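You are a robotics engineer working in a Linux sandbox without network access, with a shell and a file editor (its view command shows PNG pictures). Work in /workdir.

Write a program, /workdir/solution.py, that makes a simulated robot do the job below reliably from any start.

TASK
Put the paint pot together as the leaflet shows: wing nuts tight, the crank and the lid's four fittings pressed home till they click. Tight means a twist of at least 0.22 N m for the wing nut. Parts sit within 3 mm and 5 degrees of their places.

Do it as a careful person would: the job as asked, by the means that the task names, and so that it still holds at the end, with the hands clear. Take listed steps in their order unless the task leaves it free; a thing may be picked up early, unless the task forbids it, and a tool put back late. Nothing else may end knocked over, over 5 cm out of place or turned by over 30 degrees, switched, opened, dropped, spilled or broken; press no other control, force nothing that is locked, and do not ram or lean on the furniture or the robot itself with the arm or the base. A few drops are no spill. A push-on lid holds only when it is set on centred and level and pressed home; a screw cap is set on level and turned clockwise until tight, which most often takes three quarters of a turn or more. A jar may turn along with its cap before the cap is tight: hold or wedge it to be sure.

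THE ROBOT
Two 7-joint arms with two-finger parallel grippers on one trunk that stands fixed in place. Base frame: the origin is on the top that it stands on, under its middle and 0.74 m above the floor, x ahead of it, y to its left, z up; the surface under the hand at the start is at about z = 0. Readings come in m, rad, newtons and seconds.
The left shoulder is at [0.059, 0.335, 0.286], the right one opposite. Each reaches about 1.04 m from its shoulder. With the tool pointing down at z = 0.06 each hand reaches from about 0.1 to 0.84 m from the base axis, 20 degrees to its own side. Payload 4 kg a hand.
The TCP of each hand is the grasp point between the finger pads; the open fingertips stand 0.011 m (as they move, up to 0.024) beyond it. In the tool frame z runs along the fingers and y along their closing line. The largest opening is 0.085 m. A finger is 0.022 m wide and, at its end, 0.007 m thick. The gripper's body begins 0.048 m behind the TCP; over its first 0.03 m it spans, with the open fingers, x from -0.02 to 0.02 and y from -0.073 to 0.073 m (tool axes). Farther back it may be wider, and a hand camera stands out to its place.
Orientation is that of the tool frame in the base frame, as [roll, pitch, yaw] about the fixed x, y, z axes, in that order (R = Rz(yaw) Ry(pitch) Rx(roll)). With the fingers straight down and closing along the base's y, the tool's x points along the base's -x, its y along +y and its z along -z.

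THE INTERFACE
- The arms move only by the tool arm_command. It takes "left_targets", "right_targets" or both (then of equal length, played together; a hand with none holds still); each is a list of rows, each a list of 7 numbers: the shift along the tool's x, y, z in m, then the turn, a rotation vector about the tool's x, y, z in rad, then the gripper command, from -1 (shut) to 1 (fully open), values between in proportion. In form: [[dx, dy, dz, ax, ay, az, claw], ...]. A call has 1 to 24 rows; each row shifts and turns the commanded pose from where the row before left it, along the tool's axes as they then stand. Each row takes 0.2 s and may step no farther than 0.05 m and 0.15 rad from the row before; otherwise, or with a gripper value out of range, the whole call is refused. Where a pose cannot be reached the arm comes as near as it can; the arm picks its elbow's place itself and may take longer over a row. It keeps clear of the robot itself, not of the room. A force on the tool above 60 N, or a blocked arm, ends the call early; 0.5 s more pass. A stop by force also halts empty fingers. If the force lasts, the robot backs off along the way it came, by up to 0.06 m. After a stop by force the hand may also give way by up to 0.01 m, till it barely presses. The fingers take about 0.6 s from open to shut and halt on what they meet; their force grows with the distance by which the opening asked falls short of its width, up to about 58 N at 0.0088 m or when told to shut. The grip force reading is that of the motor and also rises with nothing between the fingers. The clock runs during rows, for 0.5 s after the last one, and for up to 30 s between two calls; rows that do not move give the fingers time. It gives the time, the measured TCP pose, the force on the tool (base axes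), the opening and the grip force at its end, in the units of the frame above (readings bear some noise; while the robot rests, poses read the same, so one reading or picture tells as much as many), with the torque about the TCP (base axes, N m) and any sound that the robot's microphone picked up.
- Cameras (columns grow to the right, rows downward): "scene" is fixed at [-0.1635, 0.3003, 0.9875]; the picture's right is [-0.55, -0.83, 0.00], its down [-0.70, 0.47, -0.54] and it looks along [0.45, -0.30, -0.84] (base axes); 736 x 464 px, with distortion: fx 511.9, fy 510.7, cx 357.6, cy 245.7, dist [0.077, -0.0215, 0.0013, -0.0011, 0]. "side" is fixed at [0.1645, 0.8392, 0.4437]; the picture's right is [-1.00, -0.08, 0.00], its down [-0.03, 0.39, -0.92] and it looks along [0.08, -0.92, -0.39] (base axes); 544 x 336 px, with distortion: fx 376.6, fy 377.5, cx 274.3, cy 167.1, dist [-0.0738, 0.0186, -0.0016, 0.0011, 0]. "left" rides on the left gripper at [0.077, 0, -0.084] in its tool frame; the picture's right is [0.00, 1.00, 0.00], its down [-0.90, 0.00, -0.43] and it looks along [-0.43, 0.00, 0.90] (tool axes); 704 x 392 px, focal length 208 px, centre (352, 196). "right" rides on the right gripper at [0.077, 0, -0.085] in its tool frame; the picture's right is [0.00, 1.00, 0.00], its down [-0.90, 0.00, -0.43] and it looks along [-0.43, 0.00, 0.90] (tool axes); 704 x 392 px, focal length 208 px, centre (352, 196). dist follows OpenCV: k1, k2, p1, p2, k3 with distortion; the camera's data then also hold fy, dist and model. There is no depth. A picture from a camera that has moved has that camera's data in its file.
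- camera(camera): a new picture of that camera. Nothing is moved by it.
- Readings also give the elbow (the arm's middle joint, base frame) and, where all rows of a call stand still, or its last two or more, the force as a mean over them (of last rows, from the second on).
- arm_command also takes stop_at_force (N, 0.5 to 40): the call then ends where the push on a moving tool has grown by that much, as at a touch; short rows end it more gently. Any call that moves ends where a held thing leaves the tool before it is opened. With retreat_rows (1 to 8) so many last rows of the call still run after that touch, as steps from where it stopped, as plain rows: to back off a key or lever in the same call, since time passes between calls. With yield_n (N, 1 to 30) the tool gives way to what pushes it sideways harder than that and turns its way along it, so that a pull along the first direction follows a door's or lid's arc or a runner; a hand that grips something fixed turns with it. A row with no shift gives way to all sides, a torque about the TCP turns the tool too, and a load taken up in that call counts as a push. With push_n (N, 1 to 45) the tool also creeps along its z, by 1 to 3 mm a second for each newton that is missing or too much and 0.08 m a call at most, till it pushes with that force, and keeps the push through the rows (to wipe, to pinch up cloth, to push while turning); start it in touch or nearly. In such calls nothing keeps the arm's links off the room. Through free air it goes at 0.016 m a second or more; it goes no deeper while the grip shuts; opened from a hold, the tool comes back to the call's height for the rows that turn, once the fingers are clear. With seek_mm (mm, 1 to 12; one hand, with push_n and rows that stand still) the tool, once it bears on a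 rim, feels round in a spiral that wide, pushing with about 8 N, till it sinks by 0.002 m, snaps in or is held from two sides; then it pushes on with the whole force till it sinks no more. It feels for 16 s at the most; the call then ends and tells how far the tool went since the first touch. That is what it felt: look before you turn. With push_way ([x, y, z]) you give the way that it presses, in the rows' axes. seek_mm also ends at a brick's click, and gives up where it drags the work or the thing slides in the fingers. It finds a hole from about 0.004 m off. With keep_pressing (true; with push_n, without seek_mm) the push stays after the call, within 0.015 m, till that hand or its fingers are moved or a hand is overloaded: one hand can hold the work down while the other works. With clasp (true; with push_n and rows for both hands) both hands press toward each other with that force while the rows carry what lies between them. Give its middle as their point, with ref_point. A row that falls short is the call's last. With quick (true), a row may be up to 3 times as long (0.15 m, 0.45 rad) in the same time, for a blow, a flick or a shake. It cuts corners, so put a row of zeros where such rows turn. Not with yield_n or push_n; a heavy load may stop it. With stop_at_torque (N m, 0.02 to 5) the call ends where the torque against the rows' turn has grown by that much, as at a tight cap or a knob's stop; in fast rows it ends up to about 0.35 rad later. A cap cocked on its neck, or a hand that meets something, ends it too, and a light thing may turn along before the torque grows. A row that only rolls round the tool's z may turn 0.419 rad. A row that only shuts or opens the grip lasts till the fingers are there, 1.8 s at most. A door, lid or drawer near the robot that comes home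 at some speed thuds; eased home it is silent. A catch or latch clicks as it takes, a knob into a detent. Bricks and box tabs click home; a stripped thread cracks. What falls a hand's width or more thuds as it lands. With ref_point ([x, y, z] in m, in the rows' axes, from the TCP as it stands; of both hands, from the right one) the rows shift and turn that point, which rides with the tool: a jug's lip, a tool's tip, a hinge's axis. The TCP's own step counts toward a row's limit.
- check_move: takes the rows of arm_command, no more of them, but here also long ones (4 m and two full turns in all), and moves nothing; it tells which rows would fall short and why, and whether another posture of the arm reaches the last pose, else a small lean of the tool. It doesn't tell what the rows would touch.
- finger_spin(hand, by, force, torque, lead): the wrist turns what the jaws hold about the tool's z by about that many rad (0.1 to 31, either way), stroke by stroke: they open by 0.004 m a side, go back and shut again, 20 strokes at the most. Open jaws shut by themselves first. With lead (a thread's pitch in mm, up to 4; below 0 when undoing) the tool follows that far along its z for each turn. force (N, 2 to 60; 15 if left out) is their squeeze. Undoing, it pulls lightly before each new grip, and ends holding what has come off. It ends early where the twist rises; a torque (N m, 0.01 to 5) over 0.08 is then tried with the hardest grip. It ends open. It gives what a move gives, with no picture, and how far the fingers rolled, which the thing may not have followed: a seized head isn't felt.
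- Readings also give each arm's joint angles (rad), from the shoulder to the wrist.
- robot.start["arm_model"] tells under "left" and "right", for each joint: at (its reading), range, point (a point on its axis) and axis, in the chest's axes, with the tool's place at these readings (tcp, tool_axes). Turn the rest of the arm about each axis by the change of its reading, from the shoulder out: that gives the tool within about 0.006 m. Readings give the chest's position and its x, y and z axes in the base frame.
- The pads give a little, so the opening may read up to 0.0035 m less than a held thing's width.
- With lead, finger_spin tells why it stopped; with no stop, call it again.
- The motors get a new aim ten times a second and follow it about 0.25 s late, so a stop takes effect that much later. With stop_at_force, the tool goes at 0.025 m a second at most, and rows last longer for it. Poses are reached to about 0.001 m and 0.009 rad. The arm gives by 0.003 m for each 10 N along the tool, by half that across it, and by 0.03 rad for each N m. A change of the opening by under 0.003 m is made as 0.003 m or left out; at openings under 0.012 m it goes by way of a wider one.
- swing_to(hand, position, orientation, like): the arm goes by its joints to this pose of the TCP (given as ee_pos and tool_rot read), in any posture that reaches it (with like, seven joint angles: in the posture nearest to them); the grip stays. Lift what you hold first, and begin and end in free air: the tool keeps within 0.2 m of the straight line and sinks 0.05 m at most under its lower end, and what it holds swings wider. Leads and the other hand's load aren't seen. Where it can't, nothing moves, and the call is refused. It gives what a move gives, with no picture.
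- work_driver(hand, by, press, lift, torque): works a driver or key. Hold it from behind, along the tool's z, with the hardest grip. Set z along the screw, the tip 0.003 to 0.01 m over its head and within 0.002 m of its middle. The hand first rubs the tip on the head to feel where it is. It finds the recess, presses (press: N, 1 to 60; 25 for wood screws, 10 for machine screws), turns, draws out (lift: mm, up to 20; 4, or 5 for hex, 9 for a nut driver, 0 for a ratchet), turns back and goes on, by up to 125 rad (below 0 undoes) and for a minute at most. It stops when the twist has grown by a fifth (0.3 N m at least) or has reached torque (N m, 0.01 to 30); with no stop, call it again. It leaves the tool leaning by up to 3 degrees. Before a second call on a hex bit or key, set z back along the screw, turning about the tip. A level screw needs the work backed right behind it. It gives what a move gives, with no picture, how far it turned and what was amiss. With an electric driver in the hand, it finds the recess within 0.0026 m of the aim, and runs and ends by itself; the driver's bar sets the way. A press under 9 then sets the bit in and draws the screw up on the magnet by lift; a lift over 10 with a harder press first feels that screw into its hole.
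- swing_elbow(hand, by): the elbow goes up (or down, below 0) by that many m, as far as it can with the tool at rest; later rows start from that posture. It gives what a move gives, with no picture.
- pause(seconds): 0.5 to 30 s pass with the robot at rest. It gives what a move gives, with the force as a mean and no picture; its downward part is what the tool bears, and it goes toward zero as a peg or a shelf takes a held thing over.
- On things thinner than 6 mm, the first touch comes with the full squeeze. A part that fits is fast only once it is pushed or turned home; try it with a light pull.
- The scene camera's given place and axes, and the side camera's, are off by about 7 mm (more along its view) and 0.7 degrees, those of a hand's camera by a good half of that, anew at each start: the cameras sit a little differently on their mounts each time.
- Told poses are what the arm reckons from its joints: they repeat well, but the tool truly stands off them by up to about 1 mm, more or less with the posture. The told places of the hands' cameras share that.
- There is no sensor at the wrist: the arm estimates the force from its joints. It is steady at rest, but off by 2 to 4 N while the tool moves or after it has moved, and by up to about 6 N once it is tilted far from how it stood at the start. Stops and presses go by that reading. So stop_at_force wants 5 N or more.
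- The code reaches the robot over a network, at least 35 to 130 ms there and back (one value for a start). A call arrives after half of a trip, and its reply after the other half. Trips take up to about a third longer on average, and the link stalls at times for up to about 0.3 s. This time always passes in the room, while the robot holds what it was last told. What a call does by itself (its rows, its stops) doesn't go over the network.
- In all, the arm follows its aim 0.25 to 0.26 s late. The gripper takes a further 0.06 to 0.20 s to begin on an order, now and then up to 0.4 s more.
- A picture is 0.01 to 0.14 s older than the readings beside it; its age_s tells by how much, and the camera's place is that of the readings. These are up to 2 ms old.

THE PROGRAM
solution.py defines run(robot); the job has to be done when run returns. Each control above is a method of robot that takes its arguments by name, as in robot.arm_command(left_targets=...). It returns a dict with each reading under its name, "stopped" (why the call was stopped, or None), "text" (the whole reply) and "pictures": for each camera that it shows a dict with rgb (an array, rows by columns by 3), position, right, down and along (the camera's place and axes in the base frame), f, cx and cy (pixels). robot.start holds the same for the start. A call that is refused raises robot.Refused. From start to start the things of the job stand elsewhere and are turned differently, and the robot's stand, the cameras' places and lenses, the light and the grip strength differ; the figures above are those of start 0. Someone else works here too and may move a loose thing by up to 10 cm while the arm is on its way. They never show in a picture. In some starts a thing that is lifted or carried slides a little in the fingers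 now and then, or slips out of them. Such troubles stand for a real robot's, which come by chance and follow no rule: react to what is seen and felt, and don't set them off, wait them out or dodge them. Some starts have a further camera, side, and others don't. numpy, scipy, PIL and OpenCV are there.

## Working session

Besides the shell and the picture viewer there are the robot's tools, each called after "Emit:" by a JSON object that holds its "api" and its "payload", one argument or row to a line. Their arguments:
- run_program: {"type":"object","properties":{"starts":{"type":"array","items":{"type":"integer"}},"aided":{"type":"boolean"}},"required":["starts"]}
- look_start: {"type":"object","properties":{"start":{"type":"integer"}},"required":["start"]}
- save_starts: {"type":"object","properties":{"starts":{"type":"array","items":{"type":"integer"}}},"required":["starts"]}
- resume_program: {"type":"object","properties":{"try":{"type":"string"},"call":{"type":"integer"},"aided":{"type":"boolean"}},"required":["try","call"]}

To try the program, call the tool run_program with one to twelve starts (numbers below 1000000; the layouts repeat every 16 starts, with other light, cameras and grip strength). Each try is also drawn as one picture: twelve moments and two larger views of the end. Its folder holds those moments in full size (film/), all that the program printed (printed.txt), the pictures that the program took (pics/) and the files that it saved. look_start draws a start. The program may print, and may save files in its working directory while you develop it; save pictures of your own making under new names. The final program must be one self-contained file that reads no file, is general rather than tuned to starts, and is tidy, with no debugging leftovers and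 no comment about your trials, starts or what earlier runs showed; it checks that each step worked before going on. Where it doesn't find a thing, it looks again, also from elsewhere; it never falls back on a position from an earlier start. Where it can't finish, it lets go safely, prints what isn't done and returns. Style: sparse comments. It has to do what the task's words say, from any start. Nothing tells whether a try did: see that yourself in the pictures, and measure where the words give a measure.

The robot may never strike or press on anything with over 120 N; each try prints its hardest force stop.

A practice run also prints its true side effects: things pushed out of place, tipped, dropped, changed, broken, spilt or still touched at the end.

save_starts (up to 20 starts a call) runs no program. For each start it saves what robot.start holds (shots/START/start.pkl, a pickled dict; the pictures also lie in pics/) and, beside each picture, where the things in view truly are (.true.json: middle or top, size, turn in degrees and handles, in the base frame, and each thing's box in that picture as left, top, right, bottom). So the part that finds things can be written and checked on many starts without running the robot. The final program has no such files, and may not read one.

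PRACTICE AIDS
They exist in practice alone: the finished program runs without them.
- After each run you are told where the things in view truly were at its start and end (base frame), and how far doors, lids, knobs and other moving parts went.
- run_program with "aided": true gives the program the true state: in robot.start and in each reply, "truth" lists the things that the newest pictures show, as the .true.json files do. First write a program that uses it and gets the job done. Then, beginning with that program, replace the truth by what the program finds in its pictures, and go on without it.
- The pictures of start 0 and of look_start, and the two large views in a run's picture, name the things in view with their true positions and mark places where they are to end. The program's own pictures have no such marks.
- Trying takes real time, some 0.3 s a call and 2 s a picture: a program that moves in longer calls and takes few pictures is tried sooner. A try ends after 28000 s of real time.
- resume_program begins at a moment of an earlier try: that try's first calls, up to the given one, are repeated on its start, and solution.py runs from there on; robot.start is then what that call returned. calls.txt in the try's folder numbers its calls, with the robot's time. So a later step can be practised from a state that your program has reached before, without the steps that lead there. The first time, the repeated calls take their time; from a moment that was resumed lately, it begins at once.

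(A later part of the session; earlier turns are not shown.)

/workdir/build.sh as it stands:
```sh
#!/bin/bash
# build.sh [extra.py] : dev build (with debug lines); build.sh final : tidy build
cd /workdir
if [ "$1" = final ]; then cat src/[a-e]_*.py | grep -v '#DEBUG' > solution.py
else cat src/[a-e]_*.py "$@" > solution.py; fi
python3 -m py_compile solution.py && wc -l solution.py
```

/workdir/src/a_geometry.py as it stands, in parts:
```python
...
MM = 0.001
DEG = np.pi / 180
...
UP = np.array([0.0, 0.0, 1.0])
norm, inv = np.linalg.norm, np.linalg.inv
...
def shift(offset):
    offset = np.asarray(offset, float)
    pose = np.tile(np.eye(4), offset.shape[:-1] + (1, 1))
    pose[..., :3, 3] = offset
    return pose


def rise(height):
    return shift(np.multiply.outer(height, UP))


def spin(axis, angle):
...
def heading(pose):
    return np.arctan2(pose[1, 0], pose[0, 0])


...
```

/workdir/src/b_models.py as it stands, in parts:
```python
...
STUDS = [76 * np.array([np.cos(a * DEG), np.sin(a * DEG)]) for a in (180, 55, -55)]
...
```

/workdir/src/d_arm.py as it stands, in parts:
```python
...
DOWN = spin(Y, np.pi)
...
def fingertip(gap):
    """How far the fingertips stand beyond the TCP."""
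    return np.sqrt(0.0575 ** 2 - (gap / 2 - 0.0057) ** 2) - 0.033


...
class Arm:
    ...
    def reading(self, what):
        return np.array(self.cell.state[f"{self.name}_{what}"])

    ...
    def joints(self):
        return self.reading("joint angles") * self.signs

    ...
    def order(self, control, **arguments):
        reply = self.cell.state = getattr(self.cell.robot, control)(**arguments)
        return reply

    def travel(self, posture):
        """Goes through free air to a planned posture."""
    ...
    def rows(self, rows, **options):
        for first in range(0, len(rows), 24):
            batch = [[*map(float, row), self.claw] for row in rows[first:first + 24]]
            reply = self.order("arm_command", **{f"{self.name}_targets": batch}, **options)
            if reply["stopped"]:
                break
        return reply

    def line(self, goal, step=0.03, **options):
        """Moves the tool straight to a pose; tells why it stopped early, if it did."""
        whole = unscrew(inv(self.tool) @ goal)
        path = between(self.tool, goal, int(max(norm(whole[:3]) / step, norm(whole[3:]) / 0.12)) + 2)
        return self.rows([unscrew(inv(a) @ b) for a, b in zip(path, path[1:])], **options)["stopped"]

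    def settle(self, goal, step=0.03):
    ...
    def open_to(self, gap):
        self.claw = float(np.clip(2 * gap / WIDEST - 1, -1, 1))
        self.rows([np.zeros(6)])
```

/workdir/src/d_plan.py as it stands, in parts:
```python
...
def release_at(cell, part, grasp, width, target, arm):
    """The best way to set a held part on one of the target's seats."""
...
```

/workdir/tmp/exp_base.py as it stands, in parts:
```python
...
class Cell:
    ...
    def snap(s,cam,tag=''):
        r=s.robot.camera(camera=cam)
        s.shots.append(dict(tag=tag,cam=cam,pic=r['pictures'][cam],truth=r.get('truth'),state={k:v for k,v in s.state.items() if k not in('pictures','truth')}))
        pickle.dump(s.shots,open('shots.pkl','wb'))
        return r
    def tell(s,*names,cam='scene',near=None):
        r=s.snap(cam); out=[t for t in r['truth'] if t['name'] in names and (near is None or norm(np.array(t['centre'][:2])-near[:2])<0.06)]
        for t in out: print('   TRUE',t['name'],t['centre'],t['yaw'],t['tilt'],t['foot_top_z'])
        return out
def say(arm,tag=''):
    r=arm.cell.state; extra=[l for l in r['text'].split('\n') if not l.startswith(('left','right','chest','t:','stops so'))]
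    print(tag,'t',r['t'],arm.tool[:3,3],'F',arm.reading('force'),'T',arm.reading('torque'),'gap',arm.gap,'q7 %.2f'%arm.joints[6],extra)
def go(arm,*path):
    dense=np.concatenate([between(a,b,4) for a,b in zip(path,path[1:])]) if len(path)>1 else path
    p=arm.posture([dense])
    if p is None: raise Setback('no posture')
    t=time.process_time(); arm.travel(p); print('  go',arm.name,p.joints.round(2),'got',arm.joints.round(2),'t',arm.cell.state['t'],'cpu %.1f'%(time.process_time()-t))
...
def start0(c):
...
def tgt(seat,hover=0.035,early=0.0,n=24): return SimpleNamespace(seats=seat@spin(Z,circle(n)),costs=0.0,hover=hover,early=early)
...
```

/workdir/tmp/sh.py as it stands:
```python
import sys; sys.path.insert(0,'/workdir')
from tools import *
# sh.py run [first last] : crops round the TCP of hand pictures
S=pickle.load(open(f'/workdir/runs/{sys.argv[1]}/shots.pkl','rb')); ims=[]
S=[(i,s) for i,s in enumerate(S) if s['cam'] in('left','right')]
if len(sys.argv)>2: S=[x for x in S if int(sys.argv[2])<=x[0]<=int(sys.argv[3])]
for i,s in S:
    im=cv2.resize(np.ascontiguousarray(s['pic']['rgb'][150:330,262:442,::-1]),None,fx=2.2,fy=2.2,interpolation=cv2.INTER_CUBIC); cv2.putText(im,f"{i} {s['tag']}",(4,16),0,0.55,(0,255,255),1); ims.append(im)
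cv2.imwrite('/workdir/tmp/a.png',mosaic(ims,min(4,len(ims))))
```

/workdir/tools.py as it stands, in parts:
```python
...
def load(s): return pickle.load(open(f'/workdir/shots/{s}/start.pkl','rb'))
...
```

Emit:
{"api": "resume_program", "payload": {
  "try": "012_start0",
  "call": 112,
  "aided": true
}}

```text
start 0: the program ran to its end; ended at 144 s after 26 calls; force stops 0; side effects: pot nut2 is still touched; picture: runs/013_start0/film.png
truly, at the start (base frame, m): pot liner middle [0.455, -0.345, 0.061], turned -90.0 degrees; paint stirrer middle [0.161, -0.068, 0.077], turned -130.0 degrees; lid gasket middle [0.3, -0.475, 0.025], turned -90.0 degrees; pot lid middle [0.43, 0.085, 0.04], turned -90.0 degrees; nylon washer middle [0.245, 0.005, 0.023], turned -90.0 degrees; nylon washer middle [0.245, 0.06, 0.023], turned -90.0 degrees; nylon washer middle [0.245, 0.115, 0.023], turned -90.0 degrees; wing nut middle [0.292, -0.316, 0.02], turned -177.0 degrees; wing nut middle [0.161, -0.249, 0.008], turned -161.0 degrees; wing nut middle [0.168, 0.13, 0.008], turned -146.0 degrees; pressure gauge middle [0.183, 0.186, 0.02], turned -109.0 degrees; relief valve middle [0.227, 0.278, 0.02], turned 128.0 degrees; air coupler middle [0.365, 0.355, 0.009], turned 57.0 degrees; pickup tube middle [0.455, -0.485, 0.072], turned -90.0 degrees; stirrer crank middle [0.485, 0.308, 0.021], turned 110.0 degrees; paint pot middle [0.37, -0.145, 0.078], turned -90.0 degrees
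truly, at the end (base frame, m): paint stirrer middle [0.37, -0.145, 0.101], turned -134.0 degrees; lid gasket middle [0.37, -0.145, 0.115], turned -92.0 degrees; pot lid middle [0.371, -0.144, 0.136], turned -90.0 degrees; nylon washer middle [0.294, -0.144, 0.126], turned -90.0 degrees; nylon washer middle [0.414, -0.083, 0.126], turned -91.0 degrees; nylon washer middle [0.414, -0.207, 0.126], turned -92.0 degrees; wing nut middle [0.29, -0.316, 0.02], turned -177.0 degrees; wing nut middle [0.16, -0.249, 0.072], turned -160.0 degrees; wing nut middle [0.168, 0.13, 0.008], turned -146.0 degrees; pressure gauge middle [0.183, 0.186, 0.02], turned -109.0 degrees; relief valve middle [0.225, 0.276, 0.02], turned -156.0 degrees; air coupler middle [0.365, 0.355, 0.009], turned 57.0 degrees; pickup tube middle [0.455, -0.485, 0.072], turned -90.0 degrees; stirrer crank middle [0.485, 0.308, 0.021], turned 110.0 degrees; paint pot middle [0.37, -0.145, 0.078], turned -90.0 degrees; pot board middle [0.48, -0.145, 0.036], turned -90.0 degrees
0.0369 [[ 5.5819  0.4279 18.9494]] 0.02305720292701019
None
 t 131.0 [ 0.1567 -0.2374  0.0339] F [-0.7  2.5 -2.9] T [-0.42 -0.37 -0.2 ] gap 0.0369 q7 1.33 []
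   TRUE wing nut [0.161, -0.249, 0.016] -160.0 91 [0.007, 0.024]
None
 t 132.1 [ 0.1573 -0.2372  0.0426] F [ 0.1  2.3 -3.7] T [-0.49 -0.33 -0.42] gap 0.0369 q7 1.36 []
   TRUE wing nut [0.161, -0.249, 0.023] -160.0 91 [0.015, 0.032]
None
 t 133.2 [ 0.1569 -0.2374  0.0511] F [ 0.7  3.4 -3.2] T [-0.54 -0.12 -0.4 ] gap 0.0369 q7 1.40 []
   TRUE wing nut [0.161, -0.249, 0.032] -160.0 91 [0.024, 0.04]
None
 t 134.3 [ 0.1567 -0.2372  0.0591] F [-0.6  2.9 -4. ] T [-0.61 -0.25 -0.51] gap 0.0369 q7 1.43 []
   TRUE wing nut [0.16, -0.249, 0.04] -160.0 91 [0.032, 0.048]
None
 t 135.2 [ 0.1568 -0.2371  0.0673] F [-0.8  3.  -3.9] T [-0.7  -0.23 -0.46] gap 0.0369 q7 1.46 []
   TRUE wing nut [0.161, -0.249, 0.048] -160.0 91 [0.04, 0.056]
None
 t 136.1 [ 0.1567 -0.237   0.0742] F [-1.8  2.4 -4.7] T [-0.43 -0.39 -0.05] gap 0.0369 q7 1.49 []
   TRUE wing nut [0.161, -0.249, 0.056] -160.0 91 [0.047, 0.064]
None
 t 137.2 [ 0.1569 -0.2376  0.083 ] F [ 0.1  2.2 -4.1] T [-0.42 -0.15 -0.45] gap 0.0369 q7 1.53 []
   TRUE wing nut [0.161, -0.249, 0.064] -160.0 91 [0.055, 0.072]
None
 t 138.1 [ 0.1568 -0.2371  0.091 ] F [-0.3  1.2 -3. ] T [-0.12 -0.14 -0.14] gap 0.0369 q7 1.57 []
   TRUE wing nut [0.161, -0.249, 0.072] -160.0 91 [0.063, 0.08]
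 t 143.9 [ 0.1566 -0.2371  0.0907] F [-0.4  1.2 -2.9] T [-0.11 -0.15 -0.13] gap 0.0369 q7 1.57 []
   TRUE wing nut [0.16, -0.249, 0.072] -160.0 91 [0.063, 0.08]
```

```bash
cd /workdir && python3 tmp/sh.py 013_start0
```

```text
(no output)
```

View /workdir/tmp/a.png

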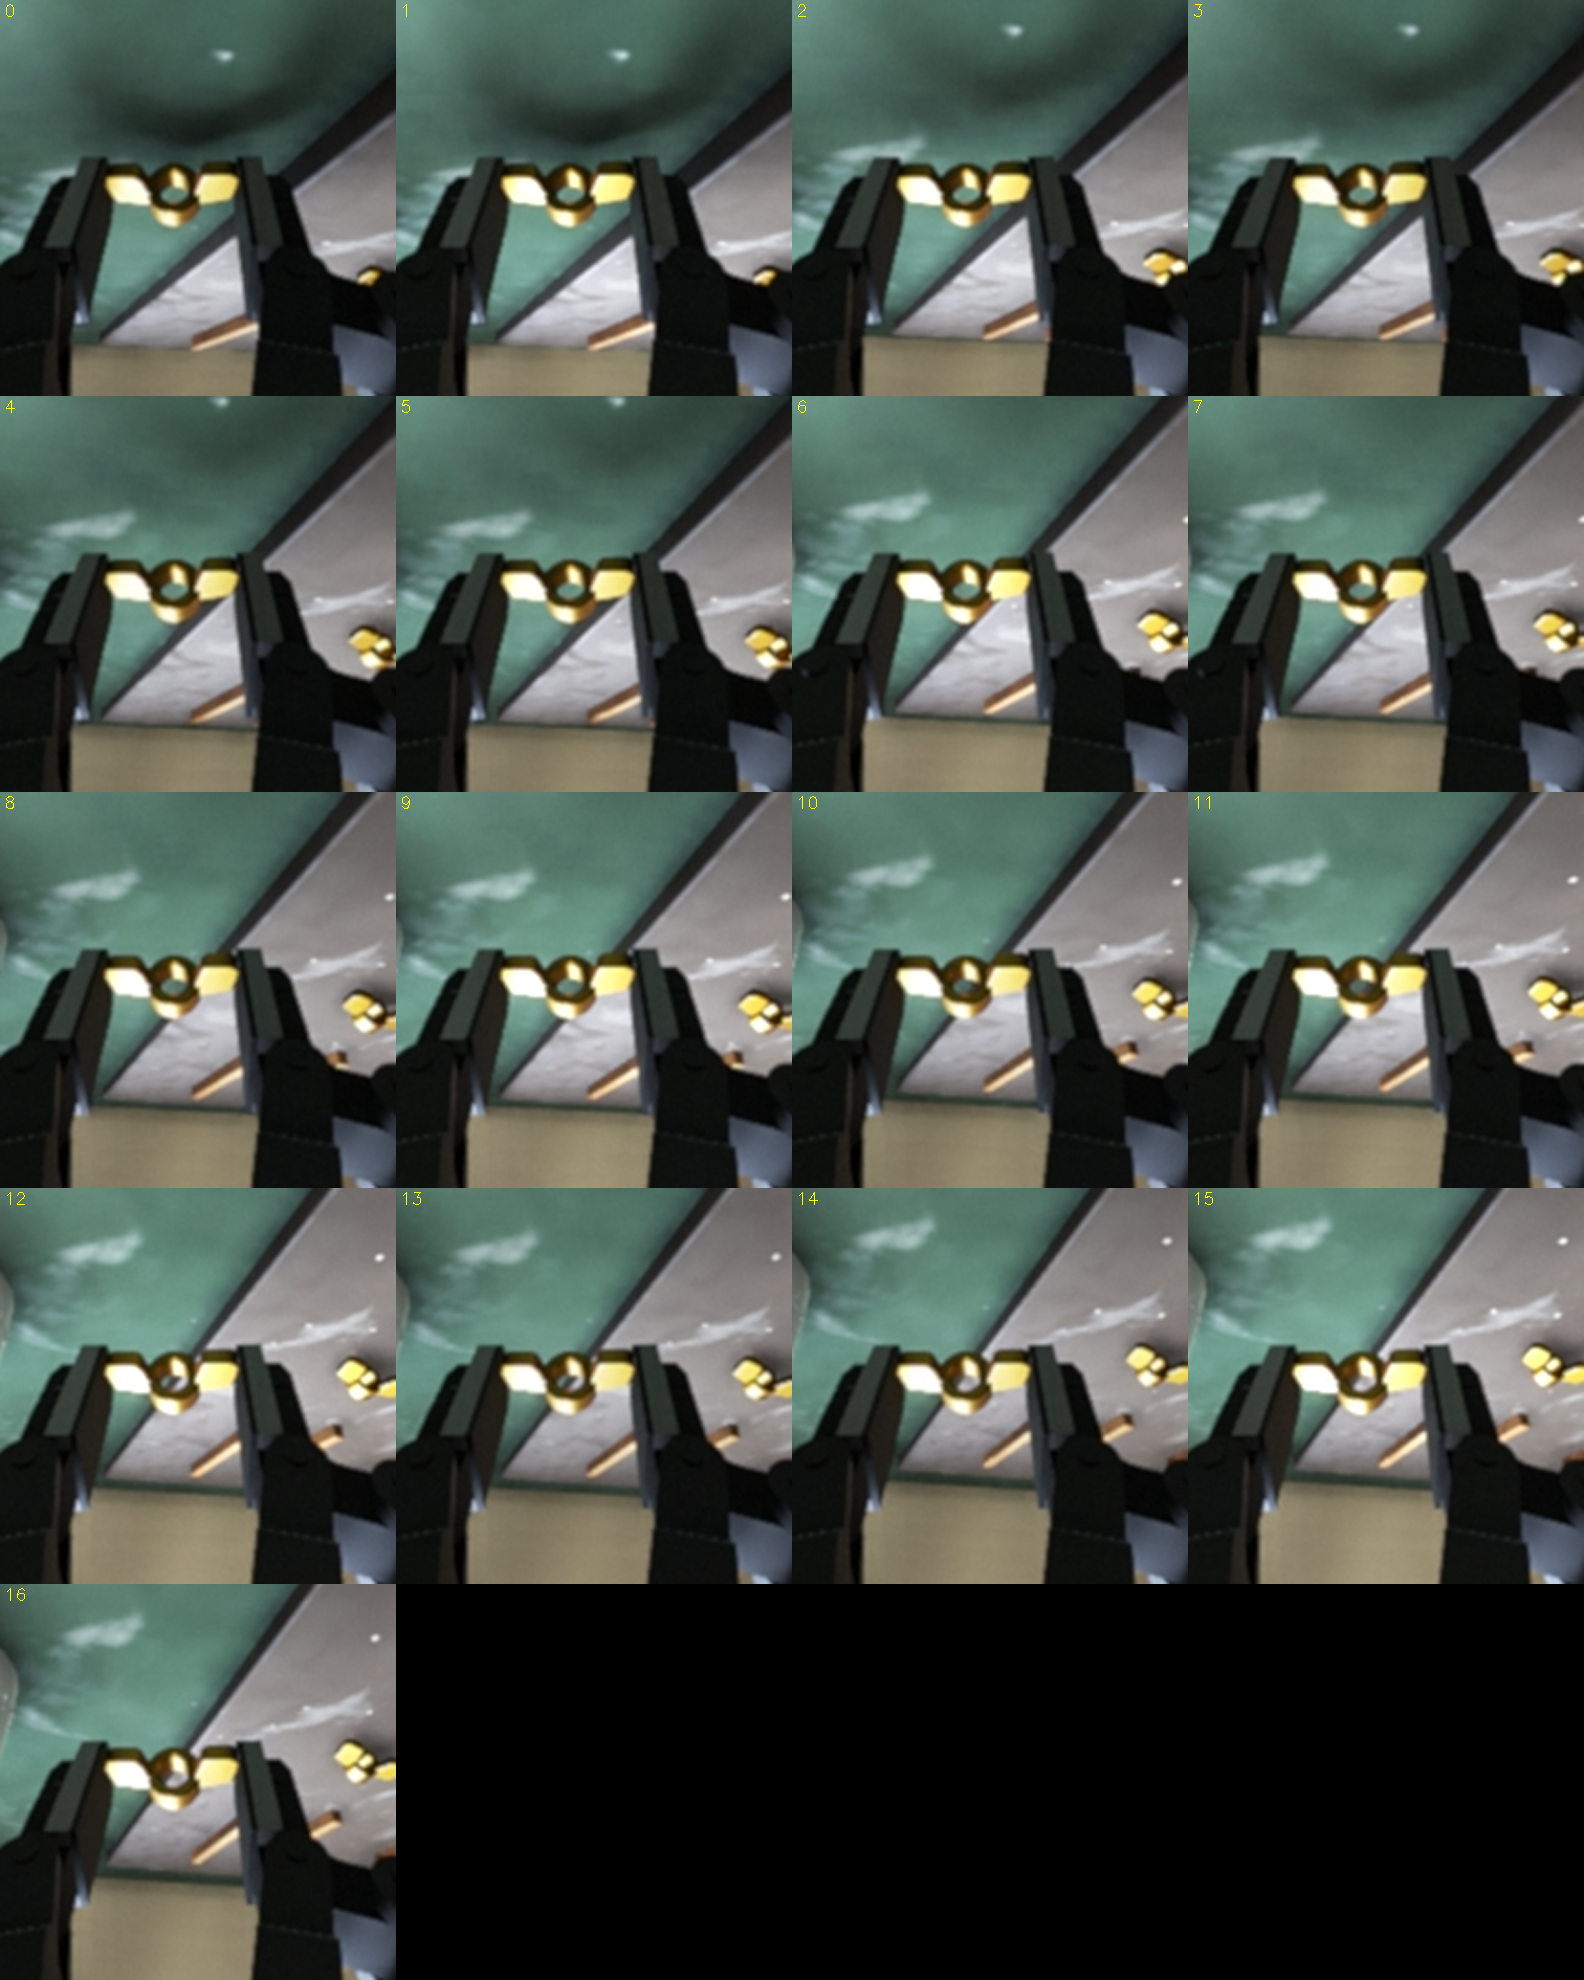

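```bash
cd /workdir && tail -1 runs/013_start0/calls.txt; cat > tmp/e1.py <<'E'
def run(robot):
    c=Cell(robot); P=start0(c); L,R=c.arms; a=L; part=c.parts['nut 2']; a.claw=-1
    part.pose=shift([-0.0005,0,0.064])@part.pose; a.load,a.grip=part,inv(a.tool)@part.pose
    stud=P+np.r_[STUDS[0]*MM,0.144]+[0.0003,0.0003,0]
    a.settle(rise(0.04)@a.tool)
    pl=release_at(c,part,inv(a.grip),0.037,tgt(shift(stud-UP*0.003)),a); a.travel(pl); say(a)
    g=pl.seat@inv(a.grip); a.settle(rise(0.008)@g); c.snap(a.name,'over'); say(a,'over'); c.tell('wing nut',near=stud,cam='left')
    a.line(rise(-0.008)@g,0.002,stop_at_force=6); say(a,'down'); c.tell('wing nut',near=stud,cam='left')
    a.open_to(0.048); say(a,'open'); c.tell('wing nut',near=stud,cam='left'); a.load=None; a.settle(rise(0.06)@a.tool); c.tell('wing nut',near=stud,cam='left')
E
./build.sh tmp/exp_base.py tmp/e1.py
```

```text
138 143.9 s camera
655 solution.py
```

Emit:
{"api": "resume_program", "payload": {
  "try": "013_start0",
  "call": 138,
  "aided": true
}}

```text
start 0: the program ran to its end; ended at 165 s after 18 calls; force stops 0; side effects: none; picture: runs/014_start0/film.png
truly, at the start (base frame, m): pot liner middle [0.455, -0.345, 0.061], turned -90.0 degrees; paint stirrer middle [0.161, -0.068, 0.077], turned -130.0 degrees; lid gasket middle [0.3, -0.475, 0.025], turned -90.0 degrees; pot lid middle [0.43, 0.085, 0.04], turned -90.0 degrees; nylon washer middle [0.245, 0.005, 0.023], turned -90.0 degrees; nylon washer middle [0.245, 0.06, 0.023], turned -90.0 degrees; nylon washer middle [0.245, 0.115, 0.023], turned -90.0 degrees; wing nut middle [0.292, -0.316, 0.02], turned -177.0 degrees; wing nut middle [0.161, -0.249, 0.008], turned -161.0 degrees; wing nut middle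 [0.168, 0.13, 0.008], turned -146.0 degrees; pressure gauge middle [0.183, 0.186, 0.02], turned -109.0 degrees; relief valve middle [0.227, 0.278, 0.02], turned 128.0 degrees; air coupler middle [0.365, 0.355, 0.009], turned 57.0 degrees; pickup tube middle [0.455, -0.485, 0.072], turned -90.0 degrees; stirrer crank middle [0.485, 0.308, 0.021], turned 110.0 degrees; paint pot middle [0.37, -0.145, 0.078], turned -90.0 degrees
truly, at the end (base frame, m): pot liner middle [0.37, -0.146, 0.069], turned -90.0 degrees; paint stirrer middle [0.37, -0.145, 0.101], turned -134.0 degrees; pot lid middle [0.371, -0.144, 0.136], turned -90.0 degrees; nylon washer middle [0.294, -0.144, 0.126], turned -90.0 degrees; nylon washer middle [0.414, -0.083, 0.126], turned -91.0 degrees; nylon washer middle [0.414, -0.207, 0.126], turned -92.0 degrees; wing nut middle [0.29, -0.316, 0.02], turned -177.0 degrees; wing nut middle [0.294, -0.145, 0.146], turned -29.0 degrees; wing nut middle [0.168, 0.13, 0.008], turned -146.0 degrees; pressure gauge middle [0.183, 0.186, 0.02], turned -109.0 degrees; relief valve middle [0.225, 0.276, 0.02], turned -156.0 degrees; air coupler middle [0.365, 0.355, 0.009], turned 57.0 degrees; pickup tube middle [0.455, -0.485, 0.072], turned -90.0 degrees; stirrer crank middle [0.485, 0.308, 0.021], turned 110.0 degrees; paint pot middle [0.37, -0.145, 0.078], turned -90.0 degrees; pot board middle [0.48, -0.145, 0.036], turned -90.0 degrees
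 t 156.4 [ 0.3039 -0.1285  0.1989] F [ 0.8  4.1 -0.1] T [-0.52  0.02  0.  ] gap 0.0369 q7 2.46 []
over t 158.7 [ 0.3035 -0.1285  0.1729] F [ 1.5  4.7 -0.2] T [-0.45 -0.02 -0.01] gap 0.0369 q7 2.52 []
   TRUE wing nut [0.293, -0.145, 0.161] -29.0 1 [0.149, 0.172]
down t 161.6 [ 0.304  -0.1281  0.1581] F [1.2 3.4 3.2] T [-0.15 -0.24  0.1 ] gap 0.0369 q7 2.57 ["stopped in row 9 (left hand): the force on the tool changed by as much as was asked; the commanded pose now lies on the row's line, as far along as the tool got"]
   TRUE wing nut [0.294, -0.145, 0.146] -29.0 0 [0.135, 0.157]
open t 162.8 [ 0.3035 -0.1288  0.1579] F [1.1 3.8 2.1] T [-0.16 -0.1   0.12] gap 0.0484 q7 2.57 []
   TRUE wing nut [0.294, -0.145, 0.146] -29.0 0 [0.135, 0.157]
   TRUE wing nut [0.294, -0.145, 0.146] -29.0 0 [0.135, 0.157]
```

```bash
cd /workdir && tail -1 runs/014_start0/calls.txt; cat > tmp/e1.py <<'E'
def run(robot):
    c=Cell(robot); P=start0(c); L,R=c.arms; a=L; part=c.parts['nut 2']
    stud=P+np.r_[STUDS[0]*MM,0.135]; part.pose=shift(stud)@spin(Z,-29*DEG)
    g=shift(stud+UP*(0.011+fingertip(0.037)))@spin(Z,(-29+90+180)*DEG)@DOWN
    go(a,rise(0.05)@g); a.open_to(0.047); a.settle(g); c.tell('wing nut',near=stud,cam='left')
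    for k in range(9):
        a.open_to(0); say(a,'grip')
        r=a.rows([[0,0,0,0,0,np.pi/16]]*16,stop_at_torque=0.15); say(a,'turn'); n=c.tell('wing nut','paint pot',cam='left',near=stud)
        if r['stopped']: break
        a.open_to(0.047); a.rows([[0,0,0,0,0,-np.pi/8]]*8); g[2,3]=n[0]['foot_top_z'][0]+0.011+fingertip(0.037); a.settle(g)
E
./build.sh tmp/exp_base.py tmp/e1.py
```

```text
156 165.3 s camera
656 solution.py
```

Emit:
{"api": "resume_program", "payload": {
  "try": "014_start0",
  "call": 156,
  "aided": true
}}

```text
start 0: the program ran to its end; ended at 196 s after 15 calls; force stops 0; side effects: pot nut2 is still touched; picture: runs/015_start0/film.png
truly, at the start (base frame, m): pot liner middle [0.455, -0.345, 0.061], turned -90.0 degrees; paint stirrer middle [0.161, -0.068, 0.077], turned -130.0 degrees; lid gasket middle [0.3, -0.475, 0.025], turned -90.0 degrees; pot lid middle [0.43, 0.085, 0.04], turned -90.0 degrees; nylon washer middle [0.245, 0.005, 0.023], turned -90.0 degrees; nylon washer middle [0.245, 0.06, 0.023], turned -90.0 degrees; nylon washer middle [0.245, 0.115, 0.023], turned -90.0 degrees; wing nut middle [0.292, -0.316, 0.02], turned -177.0 degrees; wing nut middle [0.161, -0.249, 0.008], turned -161.0 degrees; wing nut middle [0.168, 0.13, 0.008], turned -146.0 degrees; pressure gauge middle [0.183, 0.186, 0.02], turned -109.0 degrees; relief valve middle [0.227, 0.278, 0.02], turned 128.0 degrees; air coupler middle [0.365, 0.355, 0.009], turned 57.0 degrees; pickup tube middle [0.455, -0.485, 0.072], turned -90.0 degrees; stirrer crank middle [0.485, 0.308, 0.021], turned 110.0 degrees; paint pot middle [0.37, -0.145, 0.078], turned -90.0 degrees
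truly, at the end (base frame, m): pot liner middle [0.37, -0.146, 0.069], turned -90.0 degrees; paint stirrer middle [0.37, -0.145, 0.101], turned -134.0 degrees; pot lid middle [0.371, -0.144, 0.136], turned -90.0 degrees; nylon washer middle [0.294, -0.144, 0.126], turned -90.0 degrees; nylon washer middle [0.414, -0.083, 0.126], turned -91.0 degrees; nylon washer middle [0.414, -0.207, 0.126], turned -92.0 degrees; wing nut middle [0.29, -0.316, 0.02], turned -177.0 degrees; wing nut middle [0.294, -0.145, 0.145], turned 115.0 degrees; wing nut middle [0.168, 0.13, 0.008], turned -146.0 degrees; pressure gauge middle [0.183, 0.186, 0.02], turned -109.0 degrees; relief valve middle [0.225, 0.276, 0.02], turned -156.0 degrees; air coupler middle [0.365, 0.355, 0.009], turned 57.0 degrees; pickup tube middle [0.455, -0.485, 0.072], turned -90.0 degrees; stirrer crank middle [0.485, 0.308, 0.021], turned 110.0 degrees; paint pot middle [0.37, -0.145, 0.078], turned -90.0 degrees; pot board middle [0.48, -0.145, 0.036], turned -90.0 degrees
  go left [-1.11  0.59  0.    1.33 -0.    1.22 -2.18] got [-1.12  0.59  0.02  1.33 -0.01  1.22 -2.16] t 180.3 cpu 0.2
   TRUE wing nut [0.294, -0.145, 0.146] -29.0 0 [0.135, 0.157]
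grip t 184.5 [ 0.2941 -0.145   0.169 ] F [ 3.2 -1.8  0.9] T [-0.04 -0.08  0.1 ] gap 0.0364 q7 -2.16 []
turn t 188.2 [ 0.2943 -0.1447  0.1684] F [-0.1  2.3  0.1] T [-0.12 -0.17  0.09] gap 0.0364 q7 0.56 []
   TRUE wing nut [0.294, -0.145, 0.145] 151.0 0 [0.135, 0.156]
grip t 194.6 [ 0.2942 -0.1449  0.1688] F [-0.2  1.2 -1.2] T [-0.07 -0.11 -0.01] gap 0.0364 q7 -1.39 []
turn t 196.1 [ 0.2943 -0.1449  0.1687] F [-1.7  1.2 -1.4] T [-0.31 -0.25 -0.15] gap 0.0364 q7 -0.80 ['stopped in row 5 (left hand): the torque grew by the amount asked; the commanded pose is now the measured one']
   TRUE wing nut [0.294, -0.145, 0.145] 115.0 0 [0.134, 0.156]
```

```bash
cd /workdir && tail -15 runs/015_start0/calls.txt; cat > tmp/e1.py <<'E'
def run(robot):
    c=Cell(robot); P=start0(c); L,R=c.arms; a=L; stud=P+np.r_[STUDS[0]*MM,0.135]
    def tell(): print('      joints',a.joints.round(2),'yaw %.0f'%np.degrees(heading(a.tool))); c.tell('wing nut',near=stud,cam='left')
    tell()
    for by in (1.0,2.0,3.14,6.28,6.28):
        a.order('finger_spin',hand='left',by=by,force=30,torque=0.3,lead=1.25); say(a,f'spin {by}'); tell()
E
./build.sh tmp/exp_base.py tmp/e1.py
```

```text
157 167.2 s swing_to
158 180.3 s swing_to
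159 181.1 s arm_command
160 182.0 s arm_command
161 182.8 s arm_command
162 182.8 s camera
163 184.5 s arm_command
164 188.2 s arm_command
165 188.3 s camera
166 189.5 s arm_command
167 192.5 s arm_command
168 193.4 s arm_command
169 194.6 s arm_command
170 196.1 s arm_command
171 196.1 s camera
652 solution.py
```

Emit:
{"api": "resume_program", "payload": {
  "try": "015_start0",
  "call": 162,
  "aided": true
}}

```text
start 0: the program ran to its end; ended at 285 s after 11 calls; force stops 0; side effects: none; picture: runs/016_start0/film.png
truly, at the start (base frame, m): pot liner middle [0.455, -0.345, 0.061], turned -90.0 degrees; paint stirrer middle [0.161, -0.068, 0.077], turned -130.0 degrees; lid gasket middle [0.3, -0.475, 0.025], turned -90.0 degrees; pot lid middle [0.43, 0.085, 0.04], turned -90.0 degrees; nylon washer middle [0.245, 0.005, 0.023], turned -90.0 degrees; nylon washer middle [0.245, 0.06, 0.023], turned -90.0 degrees; nylon washer middle [0.245, 0.115, 0.023], turned -90.0 degrees; wing nut middle [0.292, -0.316, 0.02], turned -177.0 degrees; wing nut middle [0.161, -0.249, 0.008], turned -161.0 degrees; wing nut middle [0.168, 0.13, 0.008], turned -146.0 degrees; pressure gauge middle [0.183, 0.186, 0.02], turned -109.0 degrees; relief valve middle [0.227, 0.278, 0.02], turned 128.0 degrees; air coupler middle [0.365, 0.355, 0.009], turned 57.0 degrees; pickup tube middle [0.455, -0.485, 0.072], turned -90.0 degrees; stirrer crank middle [0.485, 0.308, 0.021], turned 110.0 degrees; paint pot middle [0.37, -0.145, 0.078], turned -90.0 degrees
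truly, at the end (base frame, m): paint stirrer middle [0.37, -0.145, 0.101], turned -134.0 degrees; pot lid middle [0.371, -0.144, 0.136], turned -90.0 degrees; nylon washer middle [0.294, -0.144, 0.126], turned -90.0 degrees; nylon washer middle [0.414, -0.083, 0.126], turned -91.0 degrees; nylon washer middle [0.414, -0.207, 0.126], turned -92.0 degrees; wing nut middle [0.29, -0.316, 0.02], turned -177.0 degrees; wing nut middle [0.294, -0.145, 0.142], turned -22.0 degrees; wing nut middle [0.168, 0.13, 0.008], turned -146.0 degrees; pressure gauge middle [0.183, 0.186, 0.02], turned -109.0 degrees; relief valve middle [0.225, 0.276, 0.02], turned -156.0 degrees; air coupler middle [0.365, 0.355, 0.009], turned 57.0 degrees; pickup tube middle [0.455, -0.485, 0.072], turned -90.0 degrees; stirrer crank middle [0.485, 0.308, 0.021], turned 110.0 degrees; paint pot middle [0.37, -0.145, 0.078], turned -90.0 degrees; pot board middle [0.48, -0.145, 0.036], turned -90.0 degrees; leaflet middle [0.652, -0.145, 0.145], turned -90.0 degrees
      joints [-1.13  0.64  0.02  1.41 -0.02  1.09 -2.17] yaw 61
   TRUE wing nut [0.294, -0.145, 0.146] -29.0 0 [0.135, 0.157]
spin 1.0 t 189.3 [ 0.294  -0.1449  0.1684] F [ 0.1  1.2 -0.7] T [-0.34 -0.07 -0.24] gap 0.054 q7 -1.27 ['fingers rolled: 0.995', 'strokes: 1']
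      joints [-1.01  0.65 -0.17  1.41  0.11  1.09 -1.27] yaw 4
   TRUE wing nut [0.294, -0.145, 0.146] -86.0 0 [0.135, 0.157]
spin 2.0 t 197.3 [ 0.2943 -0.1448  0.168 ] F [-1.5  0.3 -2.5] T [-0.28 -0.22  0.18] gap 0.054 q7 0.51 ['fingers rolled: 2.007', 'strokes: 2']
      joints [-0.78  0.72 -0.59  1.4   0.42  1.15  0.51] yaw -111
   TRUE wing nut [0.294, -0.145, 0.145] 159.0 0 [0.135, 0.156]
spin 3.14 t 216.9 [ 0.2944 -0.1451  0.1675] F [-0.2  2.2 -1.2] T [-0.48 -0.21 -0.2 ] gap 0.054 q7 0.55 ['fingers rolled: 3.142', 'strokes: 3']
      joints [-0.8   0.71 -0.54  1.39  0.37  1.14  0.55] yaw -111
   TRUE wing nut [0.294, -0.145, 0.145] -21.0 0 [0.134, 0.155]
spin 6.28 t 250.3 [ 0.2945 -0.1447  0.1665] F [0.6 3.2 0.3] T [-0.63 -0.1  -0.13] gap 0.054 q7 0.59 ['fingers rolled: 6.283', 'strokes: 4']
      joints [-0.83  0.7  -0.48  1.39  0.32  1.13  0.59] yaw -111
   TRUE wing nut [0.294, -0.145, 0.143] -21.0 0 [0.133, 0.154]
spin 6.28 t 284.6 [ 0.2943 -0.145   0.1664] F [-0.3  1.2 -1.5] T [-0.36 -0.12 -0.14] gap 0.054 q7 0.61 ['fingers rolled: 6.283', 'strokes: 4']
      joints [-0.85  0.7  -0.45  1.4   0.3   1.13  0.61] yaw -111
   TRUE wing nut [0.294, -0.145, 0.142] -22.0 0 [0.131, 0.153]
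```

```bash
cd /workdir && tail -1 runs/016_start0/calls.txt; cat > tmp/e1.py <<'E'
def run(robot):
    c=Cell(robot); P=start0(c); L,R=c.arms; a=L; stud=P+np.r_[STUDS[0]*MM,0.135]
    def tell(): print('      joints',a.joints.round(2),'yaw %.1f'%np.degrees(heading(a.tool))); c.tell('wing nut','paint pot',cam='left',near=stud+[0.035,0,0])
    a.order('finger_spin',hand='left',by=25,force=30,torque=0.3,lead=1.25); say(a,'spin'); tell()
    a.open_to(0); say(a,'grip')
    for k in range(10):
        a.rows([[0,0,0,0,0,0.03]]); say(a,'turn'); tell()
E
./build.sh tmp/exp_base.py tmp/e1.py
```

```text
173 284.6 s camera
653 solution.py
```

Emit:
{"api": "resume_program", "payload": {
  "try": "016_start0",
  "call": 173,
  "aided": true
}}

```text
start 0: the program ran to its end; ended at 361 s after 23 calls; force stops 0; side effects: pot nut2 is still touched; picture: runs/017_start0/film.png
truly, at the start (base frame, m): pot liner middle [0.455, -0.345, 0.061], turned -90.0 degrees; paint stirrer middle [0.161, -0.068, 0.077], turned -130.0 degrees; lid gasket middle [0.3, -0.475, 0.025], turned -90.0 degrees; pot lid middle [0.43, 0.085, 0.04], turned -90.0 degrees; nylon washer middle [0.245, 0.005, 0.023], turned -90.0 degrees; nylon washer middle [0.245, 0.06, 0.023], turned -90.0 degrees; nylon washer middle [0.245, 0.115, 0.023], turned -90.0 degrees; wing nut middle [0.292, -0.316, 0.02], turned -177.0 degrees; wing nut middle [0.161, -0.249, 0.008], turned -161.0 degrees; wing nut middle [0.168, 0.13, 0.008], turned -146.0 degrees; pressure gauge middle [0.183, 0.186, 0.02], turned -109.0 degrees; relief valve middle [0.227, 0.278, 0.02], turned 128.0 degrees; air coupler middle [0.365, 0.355, 0.009], turned 57.0 degrees; pickup tube middle [0.455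, -0.485, 0.072], turned -90.0 degrees; stirrer crank middle [0.485, 0.308, 0.021], turned 110.0 degrees; paint pot middle [0.37, -0.145, 0.078], turned -90.0 degrees
truly, at the end (base frame, m): pot liner middle [0.37, -0.146, 0.069], turned -90.0 degrees; paint stirrer middle [0.37, -0.145, 0.101], turned -134.0 degrees; pot lid middle [0.371, -0.144, 0.136], turned -90.0 degrees; nylon washer middle [0.294, -0.144, 0.126], turned -90.0 degrees; nylon washer middle [0.414, -0.083, 0.126], turned -91.0 degrees; nylon washer middle [0.413, -0.207, 0.126], turned -92.0 degrees; wing nut middle [0.29, -0.316, 0.02], turned -177.0 degrees; wing nut middle [0.294, -0.145, 0.139], turned 171.0 degrees; wing nut middle [0.168, 0.13, 0.008], turned -146.0 degrees; pressure gauge middle [0.183, 0.186, 0.02], turned -109.0 degrees; relief valve middle [0.225, 0.276, 0.02], turned -156.0 degrees; air coupler middle [0.365, 0.355, 0.009], turned 57.0 degrees; pickup tube middle [0.455, -0.485, 0.072], turned -90.0 degrees; stirrer crank middle [0.485, 0.308, 0.021], turned 110.0 degrees; paint pot middle [0.37, -0.145, 0.078], turned -90.0 degrees; pot board middle [0.48, -0.145, 0.036], turned -90.0 degrees
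06  1.38  0.77  1.31  2.95] yaw 95.4
   TRUE wing nut [0.294, -0.145, 0.139] -175.0 0 [0.128, 0.15]
   TRUE paint pot [0.37, -0.145, 0.078] -90.0 0 [0.012, 0.144]
turn t 355.6 [ 0.2946 -0.1452  0.1648] F [ 2.   2.  -0.9] T [-0.35  0.29 -0.2 ] gap 0.0369 q7 2.97 []
      joints [-0.58  0.91 -1.07  1.38  0.77  1.31  2.97] yaw 93.8
   TRUE wing nut [0.294, -0.145, 0.139] -177.0 0 [0.128, 0.15]
   TRUE paint pot [0.37, -0.145, 0.078] -90.0 0 [0.012, 0.144]
turn t 356.4 [ 0.2946 -0.1452  0.1648] F [ 1.4  2.5 -0.2] T [-0.44  0.24 -0.16] gap 0.0369 q7 3.00 []
      joints [-0.58  0.91 -1.08  1.38  0.78  1.32  3.  ] yaw 92.0
   TRUE wing nut [0.294, -0.145, 0.139] -179.0 0 [0.128, 0.15]
   TRUE paint pot [0.37, -0.145, 0.078] -90.0 0 [0.012, 0.144]
turn t 357.2 [ 0.2946 -0.1452  0.1648] F [ 1.6  1.9 -0.4] T [-0.44  0.34 -0.06] gap 0.0369 q7 3.03 []
      joints [-0.58  0.91 -1.08  1.38  0.78  1.32  3.03] yaw 90.3
   TRUE wing nut [0.294, -0.145, 0.139] 180.0 0 [0.128, 0.15]
   TRUE paint pot [0.37, -0.145, 0.078] -90.0 0 [0.012, 0.144]
turn t 358.1 [ 0.2945 -0.1452  0.1648] F [ 0.7  2.5 -0.8] T [-0.56  0.21  0.02] gap 0.0369 q7 3.06 []
      joints [-0.58  0.92 -1.09  1.38  0.79  1.33  3.06] yaw 88.5
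   TRUE wing nut [0.294, -0.145, 0.139] 178.0 0 [0.128, 0.15]
   TRUE paint pot [0.37, -0.145, 0.078] -90.0 0 [0.012, 0.144]
turn t 358.9 [ 0.2945 -0.1453  0.1648] F [0.1 2.4 0.7] T [-0.56  0.11 -0.01] gap 0.0369 q7 3.06 []
      joints [-0.56  0.94 -1.13  1.38  0.83  1.35  3.06] yaw 87.0
   TRUE wing nut [0.294, -0.145, 0.139] 176.0 0 [0.128, 0.15]
   TRUE paint pot [0.37, -0.145, 0.078] -90.0 0 [0.012, 0.144]
turn t 359.7 [ 0.2945 -0.1452  0.1648] F [0.  1.1 0.2] T [-0.26  0.22  0.01] gap 0.0369 q7 3.06 []
      joints [-0.55  0.97 -1.2   1.38  0.88  1.38  3.06] yaw 85.2
   TRUE wing nut [0.294, -0.145, 0.139] 175.0 0 [0.128, 0.15]
   TRUE paint pot [0.37, -0.145, 0.078] -90.0 0 [0.012, 0.144]
turn t 360.6 [ 0.2944 -0.1452  0.1648] F [0.3 1.1 0.8] T [-0.17  0.17  0.01] gap 0.0369 q7 3.06 []
      joints [-0.54  1.   -1.25  1.38  0.93  1.42  3.06] yaw 83.4
   TRUE wing nut [0.294, -0.145, 0.139] 173.0 0 [0.128, 0.15]
   TRUE paint pot [0.37, -0.145, 0.078] -90.0 0 [0.012, 0.144]
turn t 361.4 [ 0.2944 -0.1452  0.1648] F [ 0.3 -0.3  1.1] T [-0.03  0.1  -0.08] gap 0.0369 q7 3.06 []
      joints [-0.53  1.04 -1.32  1.38  0.98  1.46  3.06] yaw 81.8
   TRUE wing nut [0.294, -0.145, 0.139] 171.0 0 [0.128, 0.15]
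   TRUE paint pot [0.37, -0.145, 0.078] -90.0 0 [0.012, 0.144]
```

```bash
cd /workdir && cut -c1-330 runs/017_start0/printed.txt | grep -v "paint pot" | head -14; tail -24 runs/017_start0/calls.txt | head -6
```

```text
spin t 351.5 [ 0.2945 -0.1452  0.1647] F [ 1.6  1.2 -0.7] T [-0.31  0.23 -0.09] gap 0.0545 q7 2.89 ['fingers rolled: 15.184', 'strokes: 6']
      joints [-0.58  0.9  -1.05  1.38  0.76  1.3   2.89] yaw 98.9
   TRUE wing nut [0.294, -0.145, 0.139] -172.0 0 [0.128, 0.15]
grip t 353.2 [ 0.2947 -0.1452  0.1649] F [ 2.3  1.2 -0.5] T [-0.31  0.28 -0.08] gap 0.0369 q7 2.89 []
turn t 354.0 [ 0.2946 -0.1452  0.1649] F [ 1.1  1.2 -0.8] T [-0.34  0.19 -0.09] gap 0.0369 q7 2.92 []
      joints [-0.58  0.9  -1.06  1.38  0.76  1.31  2.92] yaw 97.1
   TRUE wing nut [0.294, -0.145, 0.139] -174.0 0 [0.128, 0.15]
turn t 354.8 [ 0.2946 -0.1452  0.1648] F [ 1.8  2.1 -0.9] T [-0.5   0.29 -0.16] gap 0.0369 q7 2.95 []
      joints [-0.58  0.9  -1.06  1.38  0.77  1.31  2.95] yaw 95.4
   TRUE wing nut [0.294, -0.145, 0.139] -175.0 0 [0.128, 0.15]
turn t 355.6 [ 0.2946 -0.1452  0.1648] F [ 2.   2.  -0.9] T [-0.35  0.29 -0.2 ] gap 0.0369 q7 2.97 []
      joints [-0.58  0.91 -1.07  1.38  0.77  1.31  2.97] yaw 93.8
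   TRUE wing nut [0.294, -0.145, 0.139] -177.0 0 [0.128, 0.15]
turn t 356.4 [ 0.2946 -0.1452  0.1648] F [ 1.4  2.5 -0.2] T [-0.44  0.24 -0.16] gap 0.0369 q7 3.00 []
173 284.6 s camera
174 351.5 s finger_spin
175 351.6 s camera
176 353.2 s arm_command
177 354.0 s arm_command
178 354.0 s camera
```

```bash
cd /workdir && python3 - <<'E'
import pickle
S=pickle.load(open('runs/017_start0/shots.pkl','rb')); print(S[0]['state']['text'][-700:]); print([k for k in S[0]['state']])
E
cat > tmp/e1.py <<'E'
def run(robot):
    c=Cell(robot); P=start0(c); L,R=c.arms; a=L; stud=P+np.r_[STUDS[0]*MM,0.135]
    def tell():
        T=c.snap('left')['truth']; n=[t for t in T if t['name']=='wing nut' and t['centre'][2]>0.1][0]; p=[t for t in T if t['name']=='paint pot'][0]
        print('yaw %.1f'%np.degrees(heading(a.tool)),'T',a.reading('torque'),'F',a.reading('force'),'nut',n['yaw'],n['centre'][2],'pot',p['yaw'],p['centre'][:2])
    a.claw=0.25; a.rows([[0,0,0,0,0,-np.pi/8]]*8); a.open_to(0); tell()
    for k in range(26):
        if a.rows([[0,0,0,0,0,0.08]])['stopped']: print(c.state['stopped'])
        tell()
        if a.reading('torque')[2]>1.2: break
E
./build.sh tmp/exp_base.py tmp/e1.py
```

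```text
.7]
left_mean force: [1.54, 1.14, -0.89]
left_torque: [-0.31, 0.23, -0.09]
left_finger_gap: 0.0545
left_grasp_force: 0.0
left_joint angles: [0.585, 0.897, -1.052, 1.381, 0.757, 1.302, 2.892]
left_elbow: [0.3359, 0.1569, 0.553]
right_ee_pos: [0.3484, -0.4201, 0.2797]
right_tool_rot: [3.141, 0.003, 3.14]
right_force: [1.9, -0.3, 0.0]
right_mean force: [1.87, -0.36, -0.01]
right_torque: [-0.01, 0.49, 0.17]
right_finger_gap: 0.0244
right_grasp_force: 0.1
right_joint angles: [-1.429, 0.679, -1.833, 1.904, 0.656, 1.466, 2.59]
right_elbow: [0.0833, -0.588, 0.6172]
chest position: [0.0, -0.0001, 0.2859]
chest axes: [[1.0, 0.0, 0.0], [0.0, 1.0, 0.0], [0.0, 0.0, 1.0]]
fingers rolled: 15.184
strokes: 6
['stopped', 'text', 't', 'left_ee_pos', 'left_tool_rot', 'left_force', 'left_mean force', 'left_torque', 'left_finger_gap', 'left_grasp_force', 'left_joint angles', 'left_elbow', 'right_ee_pos', 'right_tool_rot', 'right_force', 'right_mean force', 'right_torque', 'right_finger_gap', 'right_grasp_force', 'right_joint angles', 'right_elbow', 'chest position', 'chest axes', 'fingers rolled', 'strokes']
656 solution.py
```

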